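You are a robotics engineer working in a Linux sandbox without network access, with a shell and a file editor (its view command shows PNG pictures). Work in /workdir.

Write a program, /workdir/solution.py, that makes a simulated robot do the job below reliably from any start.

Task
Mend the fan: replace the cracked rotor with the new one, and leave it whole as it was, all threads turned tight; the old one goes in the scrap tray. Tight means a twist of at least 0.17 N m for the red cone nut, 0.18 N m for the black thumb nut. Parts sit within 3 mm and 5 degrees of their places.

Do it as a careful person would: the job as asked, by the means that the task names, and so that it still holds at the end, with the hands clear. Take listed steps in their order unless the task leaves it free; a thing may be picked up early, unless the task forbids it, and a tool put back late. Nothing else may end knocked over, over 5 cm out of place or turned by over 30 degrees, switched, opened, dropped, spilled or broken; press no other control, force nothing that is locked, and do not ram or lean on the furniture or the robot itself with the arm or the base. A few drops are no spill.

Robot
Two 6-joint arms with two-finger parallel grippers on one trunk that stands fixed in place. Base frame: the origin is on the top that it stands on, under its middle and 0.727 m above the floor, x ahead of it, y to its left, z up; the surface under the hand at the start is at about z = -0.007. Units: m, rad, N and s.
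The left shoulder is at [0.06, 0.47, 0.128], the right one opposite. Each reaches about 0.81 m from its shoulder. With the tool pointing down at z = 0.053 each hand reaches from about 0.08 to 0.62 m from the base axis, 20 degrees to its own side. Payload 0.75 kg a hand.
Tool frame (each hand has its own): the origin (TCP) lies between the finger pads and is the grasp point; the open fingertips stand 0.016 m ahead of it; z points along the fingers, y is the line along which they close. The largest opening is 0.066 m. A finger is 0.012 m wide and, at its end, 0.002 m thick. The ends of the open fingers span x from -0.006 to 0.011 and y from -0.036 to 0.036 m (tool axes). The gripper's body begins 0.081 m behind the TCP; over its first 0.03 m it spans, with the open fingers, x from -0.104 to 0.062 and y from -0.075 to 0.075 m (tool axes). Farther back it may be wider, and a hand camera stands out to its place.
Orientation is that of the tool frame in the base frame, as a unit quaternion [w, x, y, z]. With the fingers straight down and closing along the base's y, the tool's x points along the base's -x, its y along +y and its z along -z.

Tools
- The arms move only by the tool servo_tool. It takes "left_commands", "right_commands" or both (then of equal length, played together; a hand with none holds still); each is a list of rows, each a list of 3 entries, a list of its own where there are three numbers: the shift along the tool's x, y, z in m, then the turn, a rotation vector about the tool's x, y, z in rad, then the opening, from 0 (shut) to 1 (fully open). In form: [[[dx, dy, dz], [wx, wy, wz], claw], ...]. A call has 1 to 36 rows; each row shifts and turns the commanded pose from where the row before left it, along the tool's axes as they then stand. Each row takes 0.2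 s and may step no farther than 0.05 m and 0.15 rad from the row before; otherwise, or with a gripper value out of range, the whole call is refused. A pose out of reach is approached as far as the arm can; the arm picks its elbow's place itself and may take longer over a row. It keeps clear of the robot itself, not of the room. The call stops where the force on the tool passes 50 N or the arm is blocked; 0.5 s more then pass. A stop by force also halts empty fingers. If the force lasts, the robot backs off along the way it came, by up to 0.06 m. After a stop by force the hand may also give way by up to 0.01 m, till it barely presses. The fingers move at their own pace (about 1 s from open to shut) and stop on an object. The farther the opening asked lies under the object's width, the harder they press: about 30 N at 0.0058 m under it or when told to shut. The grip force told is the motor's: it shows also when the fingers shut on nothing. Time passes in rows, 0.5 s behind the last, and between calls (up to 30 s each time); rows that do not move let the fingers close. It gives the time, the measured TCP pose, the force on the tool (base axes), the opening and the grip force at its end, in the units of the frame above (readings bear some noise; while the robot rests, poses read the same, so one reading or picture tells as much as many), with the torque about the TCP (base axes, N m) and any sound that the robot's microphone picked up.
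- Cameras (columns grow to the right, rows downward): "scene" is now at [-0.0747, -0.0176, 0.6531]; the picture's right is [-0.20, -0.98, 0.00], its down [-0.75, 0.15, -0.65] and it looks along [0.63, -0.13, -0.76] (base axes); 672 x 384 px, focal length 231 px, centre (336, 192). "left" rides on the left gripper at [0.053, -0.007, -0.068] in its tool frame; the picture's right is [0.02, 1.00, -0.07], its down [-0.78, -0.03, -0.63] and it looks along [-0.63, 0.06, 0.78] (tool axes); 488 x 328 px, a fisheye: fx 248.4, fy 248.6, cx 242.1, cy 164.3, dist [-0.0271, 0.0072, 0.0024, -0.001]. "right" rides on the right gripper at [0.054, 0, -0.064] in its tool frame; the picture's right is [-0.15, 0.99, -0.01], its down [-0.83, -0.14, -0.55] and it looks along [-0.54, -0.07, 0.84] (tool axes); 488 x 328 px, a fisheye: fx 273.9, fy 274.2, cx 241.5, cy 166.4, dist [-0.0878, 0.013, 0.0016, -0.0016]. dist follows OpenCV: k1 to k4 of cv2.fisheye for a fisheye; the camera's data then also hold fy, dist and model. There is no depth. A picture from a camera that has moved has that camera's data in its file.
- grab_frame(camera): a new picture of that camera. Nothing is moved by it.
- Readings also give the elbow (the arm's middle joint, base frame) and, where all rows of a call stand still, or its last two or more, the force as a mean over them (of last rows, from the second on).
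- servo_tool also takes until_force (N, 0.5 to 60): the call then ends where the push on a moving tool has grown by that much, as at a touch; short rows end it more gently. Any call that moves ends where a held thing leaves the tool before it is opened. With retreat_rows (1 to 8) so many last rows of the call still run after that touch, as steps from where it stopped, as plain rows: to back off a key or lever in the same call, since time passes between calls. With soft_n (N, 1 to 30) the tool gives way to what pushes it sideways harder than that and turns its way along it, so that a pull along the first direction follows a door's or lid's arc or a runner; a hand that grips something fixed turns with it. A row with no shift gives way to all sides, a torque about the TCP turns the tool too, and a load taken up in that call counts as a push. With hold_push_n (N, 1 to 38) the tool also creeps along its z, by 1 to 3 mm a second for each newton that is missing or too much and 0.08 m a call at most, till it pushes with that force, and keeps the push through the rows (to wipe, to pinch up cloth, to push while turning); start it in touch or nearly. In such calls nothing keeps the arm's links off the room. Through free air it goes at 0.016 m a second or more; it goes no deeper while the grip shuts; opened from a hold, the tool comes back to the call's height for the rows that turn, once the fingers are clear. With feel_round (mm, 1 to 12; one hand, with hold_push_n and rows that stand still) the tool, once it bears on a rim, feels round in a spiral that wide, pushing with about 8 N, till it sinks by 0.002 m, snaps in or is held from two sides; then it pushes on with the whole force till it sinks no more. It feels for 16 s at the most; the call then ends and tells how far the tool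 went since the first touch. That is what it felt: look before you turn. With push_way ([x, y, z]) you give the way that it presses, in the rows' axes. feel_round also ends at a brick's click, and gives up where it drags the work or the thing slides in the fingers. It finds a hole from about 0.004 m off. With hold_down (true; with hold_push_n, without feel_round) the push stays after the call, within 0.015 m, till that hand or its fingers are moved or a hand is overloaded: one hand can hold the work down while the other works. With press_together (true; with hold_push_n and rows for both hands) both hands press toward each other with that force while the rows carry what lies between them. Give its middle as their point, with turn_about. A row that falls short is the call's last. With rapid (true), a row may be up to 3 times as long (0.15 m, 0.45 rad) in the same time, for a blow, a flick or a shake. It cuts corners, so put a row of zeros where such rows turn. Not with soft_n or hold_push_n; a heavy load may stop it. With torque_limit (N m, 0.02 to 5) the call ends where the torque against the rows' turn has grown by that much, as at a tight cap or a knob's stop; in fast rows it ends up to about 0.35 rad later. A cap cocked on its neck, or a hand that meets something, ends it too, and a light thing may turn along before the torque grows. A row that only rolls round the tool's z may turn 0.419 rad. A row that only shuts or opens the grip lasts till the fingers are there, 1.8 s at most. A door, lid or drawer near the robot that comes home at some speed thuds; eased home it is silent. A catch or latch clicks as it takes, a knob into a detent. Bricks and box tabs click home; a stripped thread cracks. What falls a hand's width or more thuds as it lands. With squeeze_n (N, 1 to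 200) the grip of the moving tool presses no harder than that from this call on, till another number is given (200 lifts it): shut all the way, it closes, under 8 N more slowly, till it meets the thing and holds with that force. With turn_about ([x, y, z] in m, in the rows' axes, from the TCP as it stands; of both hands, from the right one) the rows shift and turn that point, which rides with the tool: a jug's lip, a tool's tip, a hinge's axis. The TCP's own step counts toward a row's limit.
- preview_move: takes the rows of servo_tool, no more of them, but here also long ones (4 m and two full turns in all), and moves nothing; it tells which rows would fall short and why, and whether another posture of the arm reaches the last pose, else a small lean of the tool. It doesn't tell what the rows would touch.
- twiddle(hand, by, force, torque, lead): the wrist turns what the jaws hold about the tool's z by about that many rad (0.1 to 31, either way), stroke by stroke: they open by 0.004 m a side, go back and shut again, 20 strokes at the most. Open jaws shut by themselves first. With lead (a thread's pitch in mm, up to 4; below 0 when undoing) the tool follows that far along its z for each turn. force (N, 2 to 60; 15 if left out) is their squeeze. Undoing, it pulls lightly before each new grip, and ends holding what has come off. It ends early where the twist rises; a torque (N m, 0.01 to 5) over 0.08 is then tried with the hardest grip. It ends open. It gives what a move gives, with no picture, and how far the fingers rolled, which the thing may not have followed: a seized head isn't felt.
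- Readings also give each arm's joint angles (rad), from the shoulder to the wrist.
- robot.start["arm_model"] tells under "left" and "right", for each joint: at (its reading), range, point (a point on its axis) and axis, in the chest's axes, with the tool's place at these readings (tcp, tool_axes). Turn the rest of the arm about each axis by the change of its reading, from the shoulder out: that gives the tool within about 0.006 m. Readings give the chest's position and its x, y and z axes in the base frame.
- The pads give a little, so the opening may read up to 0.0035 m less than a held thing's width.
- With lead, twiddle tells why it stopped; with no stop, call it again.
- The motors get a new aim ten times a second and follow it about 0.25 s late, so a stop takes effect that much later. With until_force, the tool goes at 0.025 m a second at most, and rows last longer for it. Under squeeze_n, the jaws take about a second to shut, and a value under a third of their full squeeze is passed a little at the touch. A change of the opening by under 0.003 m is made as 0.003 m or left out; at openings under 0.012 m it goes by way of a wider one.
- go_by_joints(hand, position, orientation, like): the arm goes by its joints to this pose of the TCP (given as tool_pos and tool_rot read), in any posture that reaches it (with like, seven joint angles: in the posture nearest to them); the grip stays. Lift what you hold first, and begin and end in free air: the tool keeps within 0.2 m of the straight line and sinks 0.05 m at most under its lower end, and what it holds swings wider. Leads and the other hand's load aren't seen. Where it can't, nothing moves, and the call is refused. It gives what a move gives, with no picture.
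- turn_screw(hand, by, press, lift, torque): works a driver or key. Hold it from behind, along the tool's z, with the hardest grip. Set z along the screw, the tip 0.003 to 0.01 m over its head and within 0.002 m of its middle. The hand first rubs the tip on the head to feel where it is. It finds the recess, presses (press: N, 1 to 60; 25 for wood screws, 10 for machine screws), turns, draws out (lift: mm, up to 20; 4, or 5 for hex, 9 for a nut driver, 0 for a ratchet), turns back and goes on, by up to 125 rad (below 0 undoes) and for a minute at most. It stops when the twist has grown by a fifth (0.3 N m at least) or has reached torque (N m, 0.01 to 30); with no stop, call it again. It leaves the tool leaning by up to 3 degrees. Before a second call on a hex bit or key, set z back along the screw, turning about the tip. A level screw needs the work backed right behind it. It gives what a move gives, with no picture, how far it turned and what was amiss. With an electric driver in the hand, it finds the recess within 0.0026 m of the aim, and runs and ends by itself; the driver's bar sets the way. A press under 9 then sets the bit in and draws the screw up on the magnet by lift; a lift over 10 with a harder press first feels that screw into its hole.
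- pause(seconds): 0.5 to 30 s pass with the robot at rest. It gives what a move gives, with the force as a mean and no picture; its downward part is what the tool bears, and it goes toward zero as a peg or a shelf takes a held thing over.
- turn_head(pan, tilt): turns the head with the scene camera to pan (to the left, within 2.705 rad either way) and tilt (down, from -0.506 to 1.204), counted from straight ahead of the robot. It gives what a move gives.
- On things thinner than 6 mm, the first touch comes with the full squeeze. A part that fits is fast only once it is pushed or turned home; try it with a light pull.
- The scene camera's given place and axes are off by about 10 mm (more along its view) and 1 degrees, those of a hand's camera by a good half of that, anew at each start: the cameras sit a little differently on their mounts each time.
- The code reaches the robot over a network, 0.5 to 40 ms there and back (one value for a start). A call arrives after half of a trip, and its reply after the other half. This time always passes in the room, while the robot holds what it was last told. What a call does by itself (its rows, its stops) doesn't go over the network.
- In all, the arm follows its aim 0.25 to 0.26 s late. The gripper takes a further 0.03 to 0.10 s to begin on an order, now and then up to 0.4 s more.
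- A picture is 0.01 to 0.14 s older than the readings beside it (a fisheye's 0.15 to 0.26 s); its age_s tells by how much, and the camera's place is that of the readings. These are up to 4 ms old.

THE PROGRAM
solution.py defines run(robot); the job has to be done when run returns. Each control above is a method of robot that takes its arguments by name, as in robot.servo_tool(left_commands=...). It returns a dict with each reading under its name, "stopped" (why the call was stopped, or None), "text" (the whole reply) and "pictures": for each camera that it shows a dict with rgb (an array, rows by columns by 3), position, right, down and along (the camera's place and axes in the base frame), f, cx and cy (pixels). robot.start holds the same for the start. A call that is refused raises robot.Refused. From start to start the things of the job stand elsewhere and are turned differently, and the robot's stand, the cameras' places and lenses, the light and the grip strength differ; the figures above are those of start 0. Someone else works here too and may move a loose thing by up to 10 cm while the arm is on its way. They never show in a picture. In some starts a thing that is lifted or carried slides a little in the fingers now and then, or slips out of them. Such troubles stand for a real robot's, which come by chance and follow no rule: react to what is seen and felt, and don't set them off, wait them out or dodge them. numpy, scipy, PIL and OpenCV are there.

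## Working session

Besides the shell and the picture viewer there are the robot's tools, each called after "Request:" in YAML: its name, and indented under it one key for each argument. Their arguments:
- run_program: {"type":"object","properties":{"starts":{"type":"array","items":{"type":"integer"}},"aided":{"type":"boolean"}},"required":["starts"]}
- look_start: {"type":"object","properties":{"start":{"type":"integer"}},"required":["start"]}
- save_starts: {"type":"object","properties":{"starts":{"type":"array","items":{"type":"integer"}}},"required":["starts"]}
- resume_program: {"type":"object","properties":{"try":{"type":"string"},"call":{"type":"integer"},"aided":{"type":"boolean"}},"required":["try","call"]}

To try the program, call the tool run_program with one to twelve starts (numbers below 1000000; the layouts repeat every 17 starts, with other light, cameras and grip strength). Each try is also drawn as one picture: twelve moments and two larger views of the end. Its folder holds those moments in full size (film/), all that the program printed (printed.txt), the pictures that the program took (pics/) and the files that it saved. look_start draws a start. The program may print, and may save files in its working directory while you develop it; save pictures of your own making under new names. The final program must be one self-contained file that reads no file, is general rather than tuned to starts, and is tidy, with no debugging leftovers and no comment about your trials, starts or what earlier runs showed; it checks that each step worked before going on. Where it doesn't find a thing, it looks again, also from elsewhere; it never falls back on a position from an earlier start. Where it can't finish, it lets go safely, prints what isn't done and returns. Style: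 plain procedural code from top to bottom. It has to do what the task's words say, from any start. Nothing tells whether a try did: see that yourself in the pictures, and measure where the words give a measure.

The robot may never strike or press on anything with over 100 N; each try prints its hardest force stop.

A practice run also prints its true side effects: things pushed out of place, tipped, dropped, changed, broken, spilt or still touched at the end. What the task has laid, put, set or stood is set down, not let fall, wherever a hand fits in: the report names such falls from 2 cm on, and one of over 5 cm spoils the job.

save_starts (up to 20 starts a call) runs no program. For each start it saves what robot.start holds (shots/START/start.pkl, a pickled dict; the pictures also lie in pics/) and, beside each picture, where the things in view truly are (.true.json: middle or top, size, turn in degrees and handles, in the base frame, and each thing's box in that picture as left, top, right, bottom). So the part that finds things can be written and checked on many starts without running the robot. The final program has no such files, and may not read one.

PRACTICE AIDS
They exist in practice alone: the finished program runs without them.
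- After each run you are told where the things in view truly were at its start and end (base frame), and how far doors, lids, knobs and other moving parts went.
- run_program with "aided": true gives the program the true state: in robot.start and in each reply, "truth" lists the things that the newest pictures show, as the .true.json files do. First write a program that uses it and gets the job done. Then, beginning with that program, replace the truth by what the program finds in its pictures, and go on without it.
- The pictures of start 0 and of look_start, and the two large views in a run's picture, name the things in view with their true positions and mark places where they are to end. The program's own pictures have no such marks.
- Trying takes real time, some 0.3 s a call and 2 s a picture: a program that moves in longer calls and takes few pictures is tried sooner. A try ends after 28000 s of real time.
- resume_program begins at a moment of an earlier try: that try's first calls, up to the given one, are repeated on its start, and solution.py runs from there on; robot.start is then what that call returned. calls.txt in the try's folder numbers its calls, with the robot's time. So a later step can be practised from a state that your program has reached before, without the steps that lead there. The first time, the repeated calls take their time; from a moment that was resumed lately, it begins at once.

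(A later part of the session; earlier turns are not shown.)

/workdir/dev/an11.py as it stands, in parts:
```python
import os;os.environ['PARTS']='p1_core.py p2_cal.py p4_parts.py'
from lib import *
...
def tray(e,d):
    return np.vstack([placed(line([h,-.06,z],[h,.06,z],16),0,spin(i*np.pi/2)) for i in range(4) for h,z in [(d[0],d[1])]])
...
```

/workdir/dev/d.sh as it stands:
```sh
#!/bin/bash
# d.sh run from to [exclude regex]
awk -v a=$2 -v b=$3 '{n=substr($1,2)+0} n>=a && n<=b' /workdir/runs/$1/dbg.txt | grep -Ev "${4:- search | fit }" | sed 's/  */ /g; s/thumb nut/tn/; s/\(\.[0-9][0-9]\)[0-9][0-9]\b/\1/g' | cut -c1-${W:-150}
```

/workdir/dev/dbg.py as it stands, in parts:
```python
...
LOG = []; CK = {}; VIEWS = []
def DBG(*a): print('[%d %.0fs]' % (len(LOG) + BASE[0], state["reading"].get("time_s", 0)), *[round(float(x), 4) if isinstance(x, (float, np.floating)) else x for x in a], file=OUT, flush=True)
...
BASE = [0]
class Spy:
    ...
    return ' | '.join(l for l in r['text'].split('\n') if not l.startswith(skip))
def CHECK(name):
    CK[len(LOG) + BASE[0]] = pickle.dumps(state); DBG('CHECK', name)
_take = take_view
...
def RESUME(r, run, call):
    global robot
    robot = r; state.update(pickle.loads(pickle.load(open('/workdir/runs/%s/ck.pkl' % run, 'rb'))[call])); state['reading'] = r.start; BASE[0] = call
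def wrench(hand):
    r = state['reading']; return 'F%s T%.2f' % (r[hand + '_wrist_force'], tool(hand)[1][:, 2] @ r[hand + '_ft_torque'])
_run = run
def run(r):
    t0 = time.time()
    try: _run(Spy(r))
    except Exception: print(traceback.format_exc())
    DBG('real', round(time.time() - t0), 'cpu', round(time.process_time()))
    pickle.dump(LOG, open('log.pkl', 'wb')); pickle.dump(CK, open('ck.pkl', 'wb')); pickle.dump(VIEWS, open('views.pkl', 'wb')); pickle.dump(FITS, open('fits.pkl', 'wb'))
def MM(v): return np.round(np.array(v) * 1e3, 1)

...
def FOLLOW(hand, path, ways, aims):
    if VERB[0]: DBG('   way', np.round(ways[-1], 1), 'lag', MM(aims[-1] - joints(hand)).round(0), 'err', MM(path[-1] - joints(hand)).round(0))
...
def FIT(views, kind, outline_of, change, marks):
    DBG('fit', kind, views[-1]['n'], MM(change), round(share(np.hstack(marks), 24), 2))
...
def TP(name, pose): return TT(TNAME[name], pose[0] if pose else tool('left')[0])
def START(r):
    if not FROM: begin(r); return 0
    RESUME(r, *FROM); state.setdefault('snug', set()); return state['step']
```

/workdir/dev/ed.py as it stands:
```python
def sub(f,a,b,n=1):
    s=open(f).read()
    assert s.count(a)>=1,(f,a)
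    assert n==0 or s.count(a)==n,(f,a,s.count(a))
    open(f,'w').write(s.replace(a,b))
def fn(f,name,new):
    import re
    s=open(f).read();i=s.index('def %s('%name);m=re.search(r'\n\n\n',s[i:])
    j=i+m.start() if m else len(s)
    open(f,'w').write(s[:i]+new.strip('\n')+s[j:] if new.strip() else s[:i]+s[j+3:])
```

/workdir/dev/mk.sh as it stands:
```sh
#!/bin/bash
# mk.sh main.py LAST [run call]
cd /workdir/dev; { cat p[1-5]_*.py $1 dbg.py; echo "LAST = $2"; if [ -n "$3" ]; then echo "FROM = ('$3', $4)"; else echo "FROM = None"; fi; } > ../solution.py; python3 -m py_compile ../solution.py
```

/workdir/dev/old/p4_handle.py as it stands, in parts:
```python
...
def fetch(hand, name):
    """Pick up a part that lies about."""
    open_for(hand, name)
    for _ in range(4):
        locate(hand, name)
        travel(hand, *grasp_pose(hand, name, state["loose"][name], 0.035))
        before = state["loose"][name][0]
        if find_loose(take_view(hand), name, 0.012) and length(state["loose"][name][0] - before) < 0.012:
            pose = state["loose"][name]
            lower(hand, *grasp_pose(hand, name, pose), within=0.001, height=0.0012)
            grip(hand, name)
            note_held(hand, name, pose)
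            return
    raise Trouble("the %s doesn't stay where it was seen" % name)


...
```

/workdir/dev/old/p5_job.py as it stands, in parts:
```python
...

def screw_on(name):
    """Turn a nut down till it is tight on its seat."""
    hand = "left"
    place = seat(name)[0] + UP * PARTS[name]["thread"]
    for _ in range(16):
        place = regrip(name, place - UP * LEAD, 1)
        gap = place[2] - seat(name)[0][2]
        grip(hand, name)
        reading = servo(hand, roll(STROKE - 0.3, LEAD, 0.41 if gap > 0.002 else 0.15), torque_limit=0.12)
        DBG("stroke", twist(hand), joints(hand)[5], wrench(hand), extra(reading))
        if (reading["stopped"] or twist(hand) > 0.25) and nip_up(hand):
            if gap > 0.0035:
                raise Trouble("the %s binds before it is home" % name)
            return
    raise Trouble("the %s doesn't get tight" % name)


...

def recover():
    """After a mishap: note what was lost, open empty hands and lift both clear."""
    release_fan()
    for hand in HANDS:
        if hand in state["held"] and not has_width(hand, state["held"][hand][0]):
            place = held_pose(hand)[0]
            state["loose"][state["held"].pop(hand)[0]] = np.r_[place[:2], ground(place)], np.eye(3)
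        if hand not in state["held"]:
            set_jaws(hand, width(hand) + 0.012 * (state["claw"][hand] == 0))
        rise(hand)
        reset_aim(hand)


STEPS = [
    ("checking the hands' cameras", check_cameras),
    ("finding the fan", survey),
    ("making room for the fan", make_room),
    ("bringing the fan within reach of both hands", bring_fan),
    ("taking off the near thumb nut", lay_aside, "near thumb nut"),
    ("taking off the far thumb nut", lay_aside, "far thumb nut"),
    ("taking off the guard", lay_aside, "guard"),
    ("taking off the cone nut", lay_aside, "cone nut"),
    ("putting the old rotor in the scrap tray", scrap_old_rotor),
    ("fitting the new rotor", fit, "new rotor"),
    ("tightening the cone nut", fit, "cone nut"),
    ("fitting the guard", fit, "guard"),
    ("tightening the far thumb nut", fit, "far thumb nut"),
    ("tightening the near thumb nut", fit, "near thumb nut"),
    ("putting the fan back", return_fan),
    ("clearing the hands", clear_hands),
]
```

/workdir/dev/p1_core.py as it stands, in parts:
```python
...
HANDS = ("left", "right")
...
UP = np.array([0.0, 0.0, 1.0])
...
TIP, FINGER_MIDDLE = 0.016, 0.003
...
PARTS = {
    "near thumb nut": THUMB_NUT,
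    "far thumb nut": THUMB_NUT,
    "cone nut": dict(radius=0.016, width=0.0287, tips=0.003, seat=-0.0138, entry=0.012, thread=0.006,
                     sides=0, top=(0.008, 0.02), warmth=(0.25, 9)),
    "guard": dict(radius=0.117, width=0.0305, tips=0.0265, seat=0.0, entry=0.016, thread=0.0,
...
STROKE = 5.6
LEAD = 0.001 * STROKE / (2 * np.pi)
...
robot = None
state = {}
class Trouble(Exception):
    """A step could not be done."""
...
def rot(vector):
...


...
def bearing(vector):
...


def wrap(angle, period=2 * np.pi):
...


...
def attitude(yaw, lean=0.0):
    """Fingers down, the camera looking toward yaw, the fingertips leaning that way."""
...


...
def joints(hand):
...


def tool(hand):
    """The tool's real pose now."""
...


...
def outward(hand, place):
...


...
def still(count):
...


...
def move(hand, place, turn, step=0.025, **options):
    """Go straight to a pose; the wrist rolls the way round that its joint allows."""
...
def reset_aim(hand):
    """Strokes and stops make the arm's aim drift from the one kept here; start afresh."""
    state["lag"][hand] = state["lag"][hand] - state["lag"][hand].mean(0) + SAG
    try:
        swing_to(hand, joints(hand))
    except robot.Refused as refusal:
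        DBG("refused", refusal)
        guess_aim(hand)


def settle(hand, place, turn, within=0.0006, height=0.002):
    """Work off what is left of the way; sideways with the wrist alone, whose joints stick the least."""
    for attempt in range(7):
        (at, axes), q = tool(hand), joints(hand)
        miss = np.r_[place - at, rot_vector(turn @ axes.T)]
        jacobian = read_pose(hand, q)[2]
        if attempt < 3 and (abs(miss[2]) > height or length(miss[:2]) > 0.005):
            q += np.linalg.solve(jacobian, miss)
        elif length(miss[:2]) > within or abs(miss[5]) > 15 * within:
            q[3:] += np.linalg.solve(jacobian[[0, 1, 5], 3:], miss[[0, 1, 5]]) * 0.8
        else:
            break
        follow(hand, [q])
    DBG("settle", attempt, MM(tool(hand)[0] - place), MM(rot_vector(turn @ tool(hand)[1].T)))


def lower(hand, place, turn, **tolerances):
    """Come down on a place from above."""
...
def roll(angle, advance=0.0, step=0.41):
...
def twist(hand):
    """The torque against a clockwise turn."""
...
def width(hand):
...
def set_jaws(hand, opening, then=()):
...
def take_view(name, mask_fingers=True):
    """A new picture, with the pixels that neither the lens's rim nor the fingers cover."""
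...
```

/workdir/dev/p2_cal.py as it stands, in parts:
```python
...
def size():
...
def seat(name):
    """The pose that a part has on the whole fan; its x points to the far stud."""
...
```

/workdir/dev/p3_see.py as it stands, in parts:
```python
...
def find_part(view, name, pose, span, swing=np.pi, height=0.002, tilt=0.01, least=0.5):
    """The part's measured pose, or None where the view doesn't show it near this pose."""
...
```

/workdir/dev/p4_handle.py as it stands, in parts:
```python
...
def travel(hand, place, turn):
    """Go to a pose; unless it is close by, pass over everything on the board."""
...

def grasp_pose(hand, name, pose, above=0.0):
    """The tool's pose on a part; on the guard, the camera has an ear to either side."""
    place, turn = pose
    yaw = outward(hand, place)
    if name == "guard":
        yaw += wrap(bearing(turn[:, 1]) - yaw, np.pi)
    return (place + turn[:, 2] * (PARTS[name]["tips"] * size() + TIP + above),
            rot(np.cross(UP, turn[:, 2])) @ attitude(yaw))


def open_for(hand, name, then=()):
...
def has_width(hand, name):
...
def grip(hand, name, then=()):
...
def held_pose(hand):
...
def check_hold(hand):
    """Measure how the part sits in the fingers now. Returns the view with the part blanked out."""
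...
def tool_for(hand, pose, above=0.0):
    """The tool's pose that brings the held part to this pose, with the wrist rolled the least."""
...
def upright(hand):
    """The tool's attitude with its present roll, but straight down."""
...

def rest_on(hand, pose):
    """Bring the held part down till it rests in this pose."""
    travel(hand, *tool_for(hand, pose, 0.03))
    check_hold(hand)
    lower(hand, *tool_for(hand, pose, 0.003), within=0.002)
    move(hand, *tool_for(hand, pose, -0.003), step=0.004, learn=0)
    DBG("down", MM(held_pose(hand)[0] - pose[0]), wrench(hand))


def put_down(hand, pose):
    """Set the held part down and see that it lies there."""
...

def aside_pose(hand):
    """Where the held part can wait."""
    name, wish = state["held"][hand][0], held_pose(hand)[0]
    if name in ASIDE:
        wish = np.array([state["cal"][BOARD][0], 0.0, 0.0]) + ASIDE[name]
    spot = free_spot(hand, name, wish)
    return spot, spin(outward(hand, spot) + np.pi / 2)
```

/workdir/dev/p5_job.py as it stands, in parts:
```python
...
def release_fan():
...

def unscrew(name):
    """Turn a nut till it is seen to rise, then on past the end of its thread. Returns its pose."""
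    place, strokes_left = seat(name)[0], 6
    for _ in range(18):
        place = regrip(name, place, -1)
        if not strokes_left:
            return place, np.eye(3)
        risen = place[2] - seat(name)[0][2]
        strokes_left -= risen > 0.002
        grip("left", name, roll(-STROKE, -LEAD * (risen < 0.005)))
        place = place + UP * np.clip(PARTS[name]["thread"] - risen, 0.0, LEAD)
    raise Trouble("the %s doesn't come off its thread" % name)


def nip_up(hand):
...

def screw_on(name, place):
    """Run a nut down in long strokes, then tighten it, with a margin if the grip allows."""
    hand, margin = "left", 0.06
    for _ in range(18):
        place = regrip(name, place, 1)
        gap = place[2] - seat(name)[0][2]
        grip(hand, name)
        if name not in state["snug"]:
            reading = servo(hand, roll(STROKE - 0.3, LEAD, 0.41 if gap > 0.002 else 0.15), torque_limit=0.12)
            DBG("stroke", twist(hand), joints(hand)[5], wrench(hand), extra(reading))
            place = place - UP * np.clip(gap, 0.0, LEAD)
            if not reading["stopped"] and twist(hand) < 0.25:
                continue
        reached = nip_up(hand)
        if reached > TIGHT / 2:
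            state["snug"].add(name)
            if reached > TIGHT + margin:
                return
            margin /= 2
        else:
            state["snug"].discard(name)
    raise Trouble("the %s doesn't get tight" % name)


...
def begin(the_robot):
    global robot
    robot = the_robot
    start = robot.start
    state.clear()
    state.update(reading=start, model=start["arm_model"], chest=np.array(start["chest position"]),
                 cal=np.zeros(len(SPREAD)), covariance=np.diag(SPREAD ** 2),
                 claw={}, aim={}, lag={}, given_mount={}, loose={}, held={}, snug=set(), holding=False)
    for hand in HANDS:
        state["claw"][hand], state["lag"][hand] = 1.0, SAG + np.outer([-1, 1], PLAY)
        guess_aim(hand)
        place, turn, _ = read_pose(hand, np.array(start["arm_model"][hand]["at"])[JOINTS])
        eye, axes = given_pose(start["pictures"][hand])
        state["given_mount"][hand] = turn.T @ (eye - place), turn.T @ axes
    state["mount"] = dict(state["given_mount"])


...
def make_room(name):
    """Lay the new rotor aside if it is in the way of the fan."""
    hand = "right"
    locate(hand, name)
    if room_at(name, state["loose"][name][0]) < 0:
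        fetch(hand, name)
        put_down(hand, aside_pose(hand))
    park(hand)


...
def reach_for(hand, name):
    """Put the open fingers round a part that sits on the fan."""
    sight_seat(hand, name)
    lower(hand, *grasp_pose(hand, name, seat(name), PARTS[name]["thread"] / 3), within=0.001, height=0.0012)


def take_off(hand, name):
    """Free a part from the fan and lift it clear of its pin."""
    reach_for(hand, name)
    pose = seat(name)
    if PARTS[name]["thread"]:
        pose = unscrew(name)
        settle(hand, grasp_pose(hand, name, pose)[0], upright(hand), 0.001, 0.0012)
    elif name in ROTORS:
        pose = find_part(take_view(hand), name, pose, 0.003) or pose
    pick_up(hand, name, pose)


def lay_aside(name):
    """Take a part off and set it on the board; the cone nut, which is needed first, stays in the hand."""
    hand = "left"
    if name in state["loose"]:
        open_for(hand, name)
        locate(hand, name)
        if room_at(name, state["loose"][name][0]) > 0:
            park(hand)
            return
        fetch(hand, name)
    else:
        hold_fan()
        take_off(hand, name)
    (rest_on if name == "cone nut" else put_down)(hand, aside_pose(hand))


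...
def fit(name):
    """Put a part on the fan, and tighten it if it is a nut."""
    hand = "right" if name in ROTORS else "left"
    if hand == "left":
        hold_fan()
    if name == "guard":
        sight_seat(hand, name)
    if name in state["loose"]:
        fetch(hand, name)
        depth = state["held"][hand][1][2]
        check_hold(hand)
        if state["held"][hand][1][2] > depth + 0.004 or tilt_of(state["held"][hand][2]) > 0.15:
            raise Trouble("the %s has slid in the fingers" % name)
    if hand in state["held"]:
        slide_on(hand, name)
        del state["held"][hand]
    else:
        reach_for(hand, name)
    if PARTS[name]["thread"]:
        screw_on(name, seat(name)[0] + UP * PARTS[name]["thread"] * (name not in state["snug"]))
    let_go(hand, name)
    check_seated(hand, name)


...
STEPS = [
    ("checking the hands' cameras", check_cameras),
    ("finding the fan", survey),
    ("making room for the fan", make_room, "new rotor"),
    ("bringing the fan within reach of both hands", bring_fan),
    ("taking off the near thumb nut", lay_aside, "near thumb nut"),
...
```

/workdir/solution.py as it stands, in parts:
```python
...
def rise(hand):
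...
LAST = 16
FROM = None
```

```bash
cd /workdir/dev; W=170 ./d.sh 024_start26 430 500; python3 tr.py 024_start29 285 326 cone
```

```text
[430 778s] track 430 False [0.96 0.95 0.95 0.92] 0.94 84.0 0.55 [-0.1 -0.2 -0. 1. 0. ] [-0. -0.1 -0.2] ([0.307, 0.023, 0.043], -30.0, 0)
[430 778s] seated guard [-0.2 -0.3 0.2] [-0.10 -0.64] -0.02 ([0.307, 0.022, 0.087], -30.0, 0)
[430 778s] CHECK tightening the far tn
[433 783s] loose far tn 433 [188.9 259.5 2.1] -0.8 [-0.092 0.14] ([0.191, 0.258, 0.01], 163.0, 0)
[436 786s] loose far tn 436 [188.5 259.6 2.8] -0.1 [-0.006 0.16] ([0.191, 0.258, 0.01], 163.0, 0)
[438 789s] settle 0 [-0.6 0.7 -0.8] [ 0.3 -0.8 6.7]
[439 790s] grip far tn 0.2 F[-1.7, 1.2, 0.0] T0.05
[440 792s] pull [ 0. -0.8 21.6] F[-1.8, 1.2, -0.5] T-0.03
[443 795s] hold far tn 0 0.91 [-2.2 0.2 18. ] was [-1.9 0. 18. ] [ 0.21 -0.03] ([0.19, 0.258, 0.13], 163.0, 1)
[446 800s] hold far tn 0 0.88 [-2.2 0.2 18.1] was [-2.2 0.2 18. ] [-0.09 -0.01] ([0.402, 0.049, 0.114], 170.0, 0)
[446 800s] track 446 False [0. 0. 0. 1.] 0.75 15.0 1.0 [-0.1 -0.2 -0. -1. 0.2] [-0.2 0. -0.1] ([0.307, 0.023, 0.043], -30.0, 0)
[448 802s] hold far tn 0 1.0 [-2.2 0.2 18.1] was [-2.2 0.2 18.1] [-0.23 -0.00] ([0.406, 0.046, 0.1], 171.0, 1)
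[448 802s] track 448 False [0. 0. 0. 1.] 0.45 9.0 1.0 [ 0.3 0.5 -0. 2. -0. ] [ 0.2 -0. 0.2] ([0.307, 0.023, 0.043], -30.0, 0)
[452 807s] settle 3 [-0.3 -0.2 -3.5] [-0.2 -1.6 -1.8]
[453 809s] slide 4.0 [ 0.7 -0.3 6.3] F[2.7, -3.8, 5.7] T-0.02
[455 811s] nut far tn [ 1.1 -1.2 6.2] [-1.6 2.3 -0.5] ([0.405, 0.048, 0.086], 170.0, 0)
[456 813s] settle 1 [-0.3 0.3 -1.6] [18.9 16.7 -1. ]
[457 814s] grip far tn -0.1 F[-3.4, 3.5, -0.2] T-0.02
[458 818s] stroke 0.08 -2.494 F[-2.5, 3.4, -0.6] T-0.08 
[460 822s] nut far tn [ 1.6 -1.4 5.5] [ 0.3 1.2 -0.9] ([0.406, 0.047, 0.086], -134.0, 0)
[460 822s] settle 0 [ 0.3 1.2 -2.4] [18.9 16.8 -0.1]
[461 823s] grip far tn -0.1 F[-5.0, 5.2, 0.6] T0.08
[462 827s] stroke 0.08 -2.501 F[-1.4, 3.2, 0.5] T-0.08 
[464 831s] nut far tn [ 2.3 -1.7 4.9] [ 0.6 -0.4 1.1] ([0.407, 0.047, 0.085], -78.0, 0)
[464 831s] settle 0 [ 0.6 -0.4 -0.4] [27.4 23.7 -0.2]
[465 832s] grip far tn 0.2 F[-5.1, 6.0, 0.4] T0.06
[466 836s] stroke 0.10 -2.499 F[-0.9, 1.2, 0.4] T-0.10 
[468 840s] nut far tn [ 2.4 -1.5 4.2] [ 0.2 -0.7 0.4] ([0.407, 0.047, 0.084], -22.0, 0)
[468 840s] settle 0 [ 0.2 -0.7 -1.1] [27.7 20.2 -0.2]
[469 841s] grip far tn 0.2 F[-2.1, 3.1, -0.1] T0.04
[470 846s] stroke 0.08 -2.499 F[-4.1, 2.5, 0.1] T-0.08 
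[472 850s] nut far tn [ 2.2 -1.3 3.2] [0.5 0.4 0.3] ([0.407, 0.047, 0.083], 36.0, 0)
[472 850s] settle 0 [ 0.5 0.4 -1.2] [22.8 19.9 -0.2]
[473 851s] grip far tn -0.1 F[2.7, -4.7, 2.2] T0.04
[474 855s] stroke 0.09 -2.506 F[4.2, -4.6, 4.7] T-0.09 
[476 858s] nut far tn [ 2.4 -0.6 2.3] [ 1.2 0.2 -2.3] ([0.407, 0.048, 0.082], 92.0, 0)
[477 860s] settle 1 [ 0.2 -0.2 -1. ] [-2.8 -1. -1.9]
[478 861s] grip far tn -0.1 F[-2.9, 3.3, 0.3] T-0.03
[479 865s] stroke 0.08 -2.503 F[0.4, 0.4, -0.1] T-0.08 
[481 869s] nut far tn [ 3.1 -1.6 1.6] [-0.3 1.1 -0.2] ([0.408, 0.047, 0.081], 149.0, 0)
[481 869s] settle 0 [-0.3 1.1 -1.7] [-2.8 -1. 0. ]
[482 870s] grip far tn 0.2 F[-0.1, 1.0, 0.5] T0.06
[483 879s] stroke 0.10 -2.508 F[0.5, 0.4, -0.3] T-0.11 
[485 882s] nut far tn [ 3.3 -1.3 1. ] [ 0.2 -0.2 1.2] ([0.408, 0.047, 0.081], -154.0, 0)
[485 882s] settle 0 [ 0.2 -0.2 -0.3] [ 3.9 1.9 -0. ]
[486 884s] grip far tn -0.1 F[6.0, -7.0, 2.9] T0.09
[487 893s] stroke 0.07 -2.505 F[0.5, 0.3, 0.4] T-0.08 
[489 896s] nut far tn [ 3.2 -13.7 0.5] [ 0.6 12.5 0.5] ([0.407, 0.049, 0.08], -96.0, 0)
[491 899s] settle 2 [-1. -0.3 -1.3] [0.6 4.4 8.1]
[492 900s] grip far tn -22.6 F[-2.9, 3.0, -3.4] T-0.01
[492 900s] TROUBLE tightening the far tn the left hand missed the far thumb nut
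[499 910s] CHECK tightening the far tn
285 3 [0, 0, -1] -0.0 [297, 6, 87] F [0, 2, -2] -0.11 w 0.0482 ([0.302, 0.019, 0.077], -19.0, 0) 
286 3 [-1, 0, 4] -0.0 [296, 5, 85] F [0, -2, -1] 0.06 w 0.0482 ([0.302, 0.019, 0.077], -19.0, 0) 
287 3 [-1, 0, 0] 0.0 [297, 7, 83] F [0, 0, 0] -0.01 w 0.0482 ([0.302, 0.019, 0.077], -19.0, 0) 
288 1 [0, 0, 0] 0.0 [296, 7, 83] F [1, -3, 1] -0.04 w 0.03 ([0.302, 0.019, 0.077], -19.0, 0) 
289 7 [1, 0, -21] -0.0 [297, 4, 107] F [3, -5, 2] 0.03 w 0.03 ([0.304, 0.016, 0.102], -19.0, 1) 
290 5 [6, 1, -49] -0.0 [298, 4, 154] F [-1, 0, -2] -0.03 w 0.03 ([0.304, 0.016, 0.149], -19.0, 1) 
291 go_by_joints None None [298, 3, 154] F [3, -7, 2] 0.08 w 0.03 ([0.304, 0.015, 0.149], -19.0, 1) 
292 26 [97, -196, -16] -3.1 [208, 329, 152] F [0, -1, 0] -0.06 w 0.03 ([0.208, 0.338, 0.145], 158.0, 0) 
293 8 [6, -3, 102] 0.0 [208, 329, 52] F [0, 1, 0] 0.02 w 0.03 ([0.209, 0.338, 0.045], 158.0, 0) 
295 4 [2, -1, 18] 0.0 [206, 330, 34] F [0, -1, 0] 0.04 w 0.03 ([0.208, 0.339, 0.027], 158.0, 0) 
296 5 [0, 0, 10] 0.0 [207, 330, 24] F [1, -2, -1] 0.02 w 0.03 ([0.208, 0.339, 0.017], 158.0, 0) 
297 4 [0, 0, 6] 0.0 [207, 329, 19] F [-2, 1, 10] 0.02 w 0.03 ([0.209, 0.338, 0.013], 158.0, 0) 
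298 servo_tool None None [207, 329, 19] F [-2, 2, 9] 0.0 w 0.03 ([0.209, 0.338, 0.013], 158.0, 0) 
299 go_by_joints None None [207, 329, 19] F [-2, 1, 8] -0.02 w 0.03 ([0.209, 0.338, 0.013], 158.0, 0) 
300 servo_tool None None [207, 328, 19] F [-2, 2, 7] 0.0 w 0.03 ([0.209, 0.338, 0.013], 158.0, 0) 
301 servo_tool None None [207, 328, 19] F [-2, 1, 6] 0.0 w 0.03 ([0.209, 0.338, 0.013], 158.0, 0) 
303 servo_tool None None [207, 328, 19] F [-1, 0, 7] 0.0 w 0.03 ([0.209, 0.338, 0.013], 158.0, 0) 
304 servo_tool None None [207, 328, 20] F [-1, 2, 6] 0.03 w 0.03 ([0.209, 0.337, 0.013], 158.0, 0) 
305 servo_tool None None [207, 328, 20] F [-2, 1, 6] 0.01 w 0.03 ([0.209, 0.337, 0.013], 158.0, 0) 
307 servo_tool None None [207, 328, 20] F [-2, 1, 5] 0.0 w 0.03 ([0.209, 0.337, 0.013], 158.0, 0) 
308 servo_tool None None [207, 328, 20] F [-2, 1, 6] 0.05 w 0.03 ([0.209, 0.337, 0.013], 158.0, 0) 
309 servo_tool None None [207, 328, 20] F [-1, 1, 5] 0.05 w 0.03 ([0.209, 0.337, 0.013], 158.0, 0) 
310 servo_tool None None [207, 328, 20] F [-1, 1, 5] 0.0 w 0.03 ([0.209, 0.337, 0.013], 158.0, 0) 
311 servo_tool None None [207, 328, 20] F [-2, 1, 5] 0.02 w 0.03 ([0.209, 0.337, 0.013], 158.0, 0) 
313 servo_tool None None [207, 328, 20] F [-2, 0, 5] 0.0 w 0.03 ([0.209, 0.337, 0.013], 158.0, 0) 
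314 servo_tool None None [207, 328, 20] F [-1, 0, 5] 0.02 w 0.03 ([0.209, 0.337, 0.013], 158.0, 0) 
315 servo_tool None None [207, 328, 20] F [-1, 1, 6] 0.02 w 0.03 ([0.209, 0.337, 0.013], 158.0, 0) 
316 go_by_joints None None [207, 328, 20] F [-2, 1, 4] 0.04 w 0.03 ([0.209, 0.337, 0.013], 158.0, 0) 
317 servo_tool None None [207, 328, 20] F [-1, 1, 5] 0.05 w 0.03 ([0.209, 0.337, 0.013], 158.0, 0) 
318 servo_tool None None [207, 328, 20] F [-2, 0, 5] -0.02 w 0.03 ([0.209, 0.337, 0.013], 158.0, 0) 
320 servo_tool None None [207, 328, 20] F [-2, 1, 5] 0.08 w 0.03 ([0.209, 0.337, 0.013], 158.0, 0) 
322 servo_tool None None [207, 328, 20] F [-3, 1, 5] 0.06 w 0.03 ([0.209, 0.337, 0.013], 158.0, 0) 
323 servo_tool None None [208, 326, 20] F [0, -1, 1] 0.07 w 0.0 ([0.19, 0.353, 0.017], 156.0, 94) stopped in row 3 (left hand): the held thing left 
324 1 [0, 0, 0] 0.0 [208, 326, 20] F [0, 0, 0] 0.01 w 0.012 ([0.191, 0.354, 0.017], 162.0, 90) 
325 go_by_joints None None [209, 326, 20] F [1, -2, 0] 0.02 w 0.012 ([0.191, 0.354, 0.017], 162.0, 90) 
326 11 [-14, 4, -132] -0.0 [208, 326, 150] F [-2, 2, -3] 0.03 w 0.012 ([0.191, 0.354, 0.016], 162.0, 90) 
```

```bash
cd /workdir/dev; python3 tr.py 024_start24 248 262 cone; grep -h "fetch\|hold cone" ../runs/024_start2*/dbg.txt | cut -c1-150 | head -40
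```

```text
249 15 [0, 0, 0] -5.6 [303, 24, 96] F [-1, 1, 1] 0.01 w 0.0292 ([0.306, 0.025, 0.082], -25.0, 0) 
250 16 [0, 0, 0] 5.6 [304, 24, 96] F [1, -4, 0] 0.08 w 0.0472 ([0.306, 0.025, 0.081], -25.0, 0) 
252 3 [1, 0, 1] -0.0 [304, 24, 95] F [0, 1, 0] 0.01 w 0.0472 ([0.306, 0.025, 0.081], -25.0, 0) 
253 3 [-1, 0, 1] 0.0 [304, 25, 92] F [-2, 4, -2] 0.0 w 0.0472 ([0.306, 0.025, 0.081], -25.0, 0) 
254 1 [0, 0, 0] 0.0 [303, 24, 93] F [2, -4, 4] 0.07 w 0.0293 ([0.307, 0.025, 0.081], -26.0, 1) 
255 7 [-1, 1, -21] 0.0 [304, 23, 116] F [1, -2, 1] 0.02 w 0.0293 ([0.307, 0.024, 0.104], -26.0, 1) 
256 5 [1, 2, -44] 0.0 [305, 22, 156] F [2, -3, 0] 0.07 w 0.0293 ([0.308, 0.023, 0.144], -26.0, 1) 
257 go_by_joints None None [305, 22, 156] F [0, -2, 1] 0.05 w 0.0293 ([0.308, 0.022, 0.144], -26.0, 1) 
258 26 [128, -180, -9] -3.2 [226, 368, 156] F [2, -1, 0] 0.06 w 0.0293 ([0.227, 0.371, 0.145], 159.0, 0) 
259 8 [1, 4, 95] -0.0 [227, 367, 71] F [0, 0, 2] 0.04 w 0.0 ([0.232, 0.369, 0.019], 154.0, 0) stopped in row 5 (left hand): the held thing left  heard: thud
260 servo_tool None None [227, 366, 71] F [-2, 0, 0] 0.06 w 0.0 ([0.232, 0.369, 0.019], 154.0, 0) 
261 go_by_joints None None [227, 366, 71] F [0, 0, 0] 0.04 w 0.0 ([0.232, 0.369, 0.019], 154.0, 0) 
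262 1 [0, 0, 0] 0.0 [227, 367, 71] F [0, 0, 0] 0.04 w 0.012 ([0.232, 0.369, 0.019], 154.0, 0) 
[260 496s] hold cone nut 0 0.9787 [-0.1  0.3 19.5] was [ 0.1  0.  19.2] [-0.2414 -0.0763] ([0.135, 0.249, 0.038], 130.0, 0)
[336 603s] hold cone nut 0 0.8478 [-0.1  0.5 19.6] was [-0.1  0.3 19.5] [-0.791  -0.1009] ([0.301, 0.021, 0.139], 141.0, 1)
[345 619s] hold cone nut 0 0.9149 [-0.1  0.4 19.5] was [-0.1  0.5 19.6] [-0.8008 -0.0841] ([0.299, 0.019, 0.105], 141.0, 0)
[347 621s] hold cone nut 0 0.9149 [-0.1  0.4 19.6] was [-0.1  0.4 19.5] [-1.0481 -0.0594] ([0.299, 0.02, 0.092], 141.0, 0)
[273 508s] hold cone nut 0 0.9167 [ 0.  -0.2 19.5] was [-0.3 -0.  19.5] [-0.3135 -0.0463] ([0.189, 0.311, 0.05], 147.0, 0)
[349 634s] hold cone nut 0 0.7708 [-0.  -0.2 19.3] was [ 0.  -0.2 19.5] [-0.2674 -0.059 ] ([0.292, 0.023, 0.137], 135.0, 1)
[358 650s] hold cone nut 0 0.8333 [-0.  -0.3 19.5] was [-0.  -0.2 19.3] [-0.5943 -0.0513] ([0.291, 0.02, 0.107], 135.0, 1)
[360 652s] hold cone nut 0 0.9167 [ 0.1 -0.3 19.6] was [-0.  -0.3 19.5] [-1.0768 -0.0174] ([0.291, 0.02, 0.093], 135.0, 0)
[364 638s] hold cone nut 0 0.7872 [-0.2  0.2 18.6] was [ 0.2 -0.  18.7] [-0.0265  0.0613] ([0.235, 0.367, 0.148], 154.0, 0)
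[367 644s] hold cone nut 0 0.9149 [ 0.   0.3 18.4] was [-0.2  0.2 18.6] [-0.024  0.065] ([0.305, 0.025, 0.111], 123.0, 1)
[369 646s] hold cone nut 0 0.8511 [-0.   0.3 18.6] was [ 0.   0.3 18.4] [-0.0248  0.0776] ([0.306, 0.025, 0.095], 123.0, 0)
[294 555s] hold cone nut 0 0.9167 [ 0.6  0.  19.8] was [ 0.3  0.  19.8] [-0.4207  0.3502] ([0.453, 0.183, 0.047], 160.0, 0)
[370 672s] hold cone nut 0 0.9167 [ 0.5  0.  19.9] was [ 0.6  0.  19.8] [-0.5643  0.3316] ([0.297, 0.022, 0.155], 133.0, 1)
[379 688s] hold cone nut 0 0.9167 [ 0.5 -0.  20. ] was [ 0.5  0.  19.9] [-0.7676  0.3369] ([0.3, 0.022, 0.111], 133.0, 1)
[381 690s] hold cone nut 0 0.9167 [ 0.5  0.1 20.1] was [ 0.5 -0.  20. ] [-0.9528  0.33  ] ([0.301, 0.02, 0.102], 133.0, 0)
[257 490s] hold cone nut 0 0.9787 [ 0.5  0.1 20.6] was [ 0.3  0.  20.7] [-0.6529  0.0092] ([0.213, 0.369, 0.046], 157.0, 0)
[328 592s] hold cone nut 0 0.8936 [ 0.5  0.1 20.5] was [ 0.5  0.1 20.6] [-0.7267  0.018 ] ([0.302, 0.024, 0.132], 129.0, 1)
[337 608s] hold cone nut 0 0.8723 [ 0.7  0.1 20.3] was [ 0.5  0.1 20.5] [-1.1461  0.0173] ([0.3, 0.02, 0.101], 129.0, 0)
[339 610s] hold cone nut 0 0.8936 [ 0.7  0.1 20.5] was [ 0.7  0.1 20.3] [-1.2822  0.0588] ([0.301, 0.022, 0.088], 129.0, 0)
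[284 548s] hold cone nut 0 0.9783 [-0.7  0.3 19.3] was [-0.1 -0.  18.5] [-0.1897  0.173 ] ([0.258, 0.372, 0.043], -176.0, 0)
[362 669s] hold cone nut 0 0.8913 [-0.9  0.4 19.6] was [-0.7  0.3 19.3] [-0.1644  0.1691] ([0.292, 0.026, 0.127], 148.0, 1)
[371 685s] hold cone nut 0 0.8696 [-0.8  0.4 19.6] was [-0.9  0.4 19.6] [-0.2307  0.1916] ([0.292, 0.027, 0.095], 148.0, 1)
[373 687s] hold cone nut 0 0.8478 [-0.9  0.4 19.7] was [-0.8  0.4 19.6] [-0.2949  0.2079] ([0.295, 0.026, 0.087], 148.0, 1)
[269 519s] hold cone nut 0 0.9778 [ 0.3  0.  18.4] was [ 0.9  0.  18.7] [-0.3671 -0.0264] ([0.22, 0.365, 0.047], 158.0, 0)
[349 643s] hold cone nut 0 0.9556 [ 0.   0.1 18.4] was [ 0.3  0.  18.4] [-0.2106 -0.0285] ([0.302, 0.025, 0.132], 131.0, 0)
[358 660s] hold cone nut 0 0.9333 [ 0.   0.1 18.4] was [ 0.   0.1 18.4] [-0.3443  0.0129] ([0.304, 0.023, 0.1], 131.0, 0)
[360 662s] hold cone nut 0 0.8667 [ 0.1  0.1 18.4] was [ 0.   0.1 18.4] [-0.6427  0.0205] ([0.305, 0.023, 0.087], 131.0, 0)
[294 542s] hold cone nut 0 0.9149 [ 0.4  0.  18.7] was [ 0.6  0.  19.1] [-0.4311  0.0291] ([0.209, 0.338, 0.045], 158.0, 0)
```

```bash
cd /workdir/dev; cp -r /workdir/dev /workdir/dev_bak024 2>/dev/null; cat > e30.py <<'EOF'
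from ed import *
f='p4_handle.py'
fn(f,'grasp_pose','''
def grip_point(name, pose, above=0.0):
    return pose[0] + pose[1][:, 2] * (PARTS[name]["tips"] * size() + TIP + above)


def grasp_pose(hand, name, pose, above=0.0):
    """The tool's pose with a part in the middle of the pads; on the guard, an ear is to either side."""
    place, turn = pose
    yaw = outward(hand, place)
    if name == "guard":
        yaw += wrap(bearing(turn[:, 1]) - yaw, np.pi)
    axes = rot(np.cross(UP, turn[:, 2])) @ attitude(yaw)
    return grip_point(name, pose, above) - axes[:, 0] * FINGER_MIDDLE, axes
''')
fn(f,'rest_on','')
sub(f,'''    rest_on(hand, pose)
''','''    travel(hand, *tool_for(hand, pose, 0.03))
    check_hold(hand)
    lower(hand, *tool_for(hand, pose, 0.003), within=0.002)
    move(hand, *tool_for(hand, pose, -0.003), step=0.004, learn=0)
    DBG("down", MM(held_pose(hand)[0] - pose[0]), wrench(hand))
''')
sub(f,'\n\n\n\n\ndef aside_pose','\n\n\ndef aside_pose')
f='p5_job.py'
fn(f,'regrip','''
def on_pin(name):
    """The pose of a part on the fan, as far up its thread as it was last seen."""
    place, turn = seat(name)
    return place + UP * state["risen"].get(name, 0.0), turn


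def regrip(name, place, way):
    """Open, roll the wrist back for a stroke this way (1 tightens) and centre it on the nut as seen."""
    hand, guess = "left", (place, np.eye(3))
    open_for(hand, name, roll(joints(hand)[5] - way * STROKE / 2) + still(1))
    view = take_view(hand)
    for span, least in ((0.004, 0.68), (0.012, 0.68), (0.004, 0.35)):
        pose = find_part(view, name, guess, span, height=0.0005, tilt=0.002, least=least)
        DBG("nut", name, span, least, pose and MM(pose[0] - seat(name)[0]), pose and MM(tool(hand)[0] - grip_point(name, pose)), TP(name, pose))
        if pose is not None:
            state["risen"][name] = pose[0][2] - seat(name)[0][2]
            settle(hand, grip_point(name, pose, 0.0015), upright(hand), within=0.0015, height=0.0025)
            return pose[0]
    state["loose"][name] = guess
    raise Trouble("the %s is not on its thread" % name)
''')
fn(f,'unscrew','''
def unscrew(name):
    """Turn a nut till it is seen to rise, then on past the end of its thread. Returns its pose."""
    place, strokes_left = on_pin(name)[0], 6
    for _ in range(18):
        place = regrip(name, place, -1)
        risen = state["risen"][name]
        grip("left", name, roll(-STROKE, -LEAD * (risen < 0.005)))
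        place = place + UP * np.clip(PARTS[name]["thread"] - risen, 0.0, LEAD)
        strokes_left -= risen > 0.002
        if not strokes_left:
            return regrip(name, place, 0), np.eye(3)
    raise Trouble("the %s doesn't come off its thread" % name)
''')
sub(f,'def screw_on(name, place):','def screw_on(name):')
sub(f,'''    hand, margin = "left", 0.06
''','''    hand, place, margin = "left", on_pin(name)[0], 0.06
''')
sub(f,'''        gap = place[2] - seat(name)[0][2]
''','''        gap = state["risen"][name]
''')
sub(f,'''            if not reading["stopped"] and twist(hand) < 0.25:
''','''            if not has_width(hand, name) or (not reading["stopped"] and twist(hand) < 0.25):
''')
sub(f,'held={}, snug=set()','held={}, risen={}, snug=set()')
sub(f,'''grasp_pose(hand, name, seat(name), PARTS[name]["thread"] / 3), within''','''grasp_pose(hand, name, on_pin(name), PARTS[name]["thread"] / 3), within''')
sub(f,'''        settle(hand, grasp_pose(hand, name, pose)[0], upright(hand), 0.001, 0.0012)
''','''        lower(hand, *grasp_pose(hand, name, pose), within=0.001, height=0.0012)
''')
sub(f,'''    """Take a part off and set it on the board; the cone nut, which is needed first, stays in the hand."""''','''    """Take a part off and set it on the board."""''')
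sub(f,'''    (rest_on if name == "cone nut" else put_down)(hand, aside_pose(hand))''','''    put_down(hand, aside_pose(hand))''')
sub(f,'''        del state["held"][hand]
    else:
        reach_for(hand, name)
    if PARTS[name]["thread"]:
        screw_on(name, seat(name)[0] + UP * PARTS[name]["thread"] * (name not in state["snug"]))
''','''        del state["held"][hand]
        state["risen"][name] = PARTS[name]["thread"]
    else:
        reach_for(hand, name)
    if PARTS[name]["thread"]:
        screw_on(name)
''')
EOF
python3 e30.py; grep -n "held" p4_handle.py | head -30; grep -n "hold_fan" -A12 p5_job.py | sed -n 1,16p
```

```text
65:    return check_hold(hand) if hand in state["held"] else take_view(hand)
139:def note_held(hand, name, pose):
141:    state["held"][hand] = name, (pose[0] - place) @ turn * [1, 0, 1], turn.T @ pose[1]
145:def held_pose(hand):
146:    (place, turn), (_, offset, axes) = tool(hand), state["held"][hand]
152:    name, view = state["held"][hand][0], take_view(hand)
156:    before = place + turn @ state["held"][hand][1], turn @ state["held"][hand][2]
166:    DBG("hold", name, int("slid" in locals()), quality, MM((pose[0] - place) @ turn), "was", MM(state["held"][hand][1]), np.degrees((turn.T @ pose[1])[:2, 2]), TP(name, pose))
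168:        state["held"][hand] = name, (pose[0] - place) @ turn, turn.T @ pose[1]
169:    return without(view, name, held_pose(hand))
173:    """The tool's pose that brings the held part to this pose, with the wrist rolled the least."""
174:    name, offset, axes = state["held"][hand]
190:    note_held(hand, name, pose)
221:    state["held"].pop(hand, None)
229:    """Set the held part down and see that it lies there."""
234:    DBG("down", MM(held_pose(hand)[0] - pose[0]), wrench(hand))
235:    hold = state["held"][hand]
237:    state["loose"][name] = held_pose(hand)
243:        state["held"][hand] = hold
276:    """Where the held part can wait."""
277:    name, wish = state["held"][hand][0], held_pose(hand)[0]
54:def hold_fan():
55-    """Press the fan onto the board with the right hand, which leans clear of the left one."""
56-    if state["holding"]:
57-        return
58-    hand = "right"
59-    if length(tool(hand)[0] - rest_place(hand)) > 0.05:
60-        park(hand)
61-    locate_fan("left")
62-    aside = fan_centre() + [0.0, 0.1, 0.1]
63-    move("left", aside, attitude(outward("left", aside)))
64-    spot = fan_centre() + heading(fan_yaw() - np.pi / 4) * 0.108 * size()
65-    turn = attitude(outward(hand, spot) + 0.3, 1.08) @ spin(np.pi / 2)
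66-    place = spot - turn[:, 2] * TIP
--
270:        hold_fan()
271-        take_off(hand, name)
```

```bash
cd /workdir/dev; cat > e31.py <<'EOF'
from ed import *
f='p5_job.py'
sub(f,'''            raise Trouble("the %s has slid in the fingers" % name)
    if hand in state["held"]:
        slide_on''','''            raise Trouble("the %s has slid in the fingers" % name)
        slide_on''')
fn(f,'recover','''
def recover():
    """After a mishap: note what was lost, draw empty hands clear, and set down what is still held."""
    release_fan()
    for hand in HANDS:
        if hand in state["held"] and not has_width(hand, state["held"][hand][0]):
            state["loose"][state["held"][hand][0]] = held_pose(hand)
            del state["held"][hand]
        if hand not in state["held"]:
            set_jaws(hand, width(hand) + 0.012 * (state["claw"][hand] == 0))
            reset_aim(hand)
            rise(hand)
    for hand in list(state["held"]):
        reset_aim(hand)
        put_down(hand, aside_pose(hand))


def attempt(step, *names):
    """Do a step, sorting out mishaps in between. Returns what went wrong if it can't be done."""
    mishap = None
    for _ in range(5):
        try:
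            if mishap:
                recover()
            CHECK(step.__name__, *names)
            step(*names)
            return None
        except (Trouble, robot.Refused, np.linalg.LinAlgError) as trouble:
            mishap = trouble
            TROUBLE(trouble)
    return mishap
''')
s=open(f).read().rstrip('\n')
s+='''


def run(the_robot):
    begin(the_robot)
    for number, (what, step, *names) in enumerate(STEPS):
        if SKIP(number): continue
        mishap = attempt(step, *names)
        if mishap:
            attempt(recover)
            attempt(clear_hands)
            print("Stopped at %s: %s." % (what, mishap))
            print("Not done: %s." % "; ".join(later[0] for later in STEPS[number:]))
            return
    print("The fan has its new rotor, its nuts are tight, and the old rotor is in the scrap tray.")
'''
open(f,'w').write(s)
sub('p1_core.py','for attempt in range(7):','for count in range(7):')
sub('p1_core.py','if attempt < 3 and','if count < 3 and')
sub('p1_core.py','DBG("settle", attempt','DBG("settle", count')
sub('p1_core.py','''    except robot.Refused as refusal:
        DBG("refused", refusal)''','''    except robot.Refused:
        DBG("refused")''')
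f='dbg.py'
sub(f,'''def CHECK(name):
    CK[len(LOG) + BASE[0]] = pickle.dumps(state); DBG('CHECK', name)''','''def CHECK(*name):
    CK[len(LOG) + BASE[0]] = pickle.dumps(state); DBG('CHECK', STEPS[state['step']][0] if name[0] not in ('end', 'recover') else name[0])
def TROUBLE(t):
    DBG('TROUBLE', STEPS[state['step']][0], t); print(len(LOG) + BASE[0], STEPS[state['step']][0], ':', str(t)[:110])
def SKIP(i):
    if i < state['step'] or i >= LAST: return True
    state['step'] = i
_begin = begin
def begin(r):
    if FROM: RESUME(r, *FROM); state.setdefault('risen', {})
    else: _begin(r); state['step'] = 0''')
sub(f,'''    try: _run(Spy(r))''','''    try: _run(Spy(r)); CHECK('end')''')
s=open(f).read(); s=s[:s.index('def START(r)')]; open(f,'w').write(s)
EOF
python3 e31.py; : > x0.py
cat > final.sh <<'EOF'
#!/bin/bash
cd /workdir/dev; cat p[1-5]_*.py | grep -Ev '^\s*(DBG|FIT|FOLLOW|CHECK|TROUBLE)\(|if SKIP\(' > ../solution.py; python3 -m py_compile ../solution.py; python3 -m pyflakes ../solution.py 2>/dev/null; wc ../solution.py
EOF
chmod +x final.sh; ./final.sh; ./mk.sh x0.py 16
```

```text
 1584  8565 67809 ../solution.py
```

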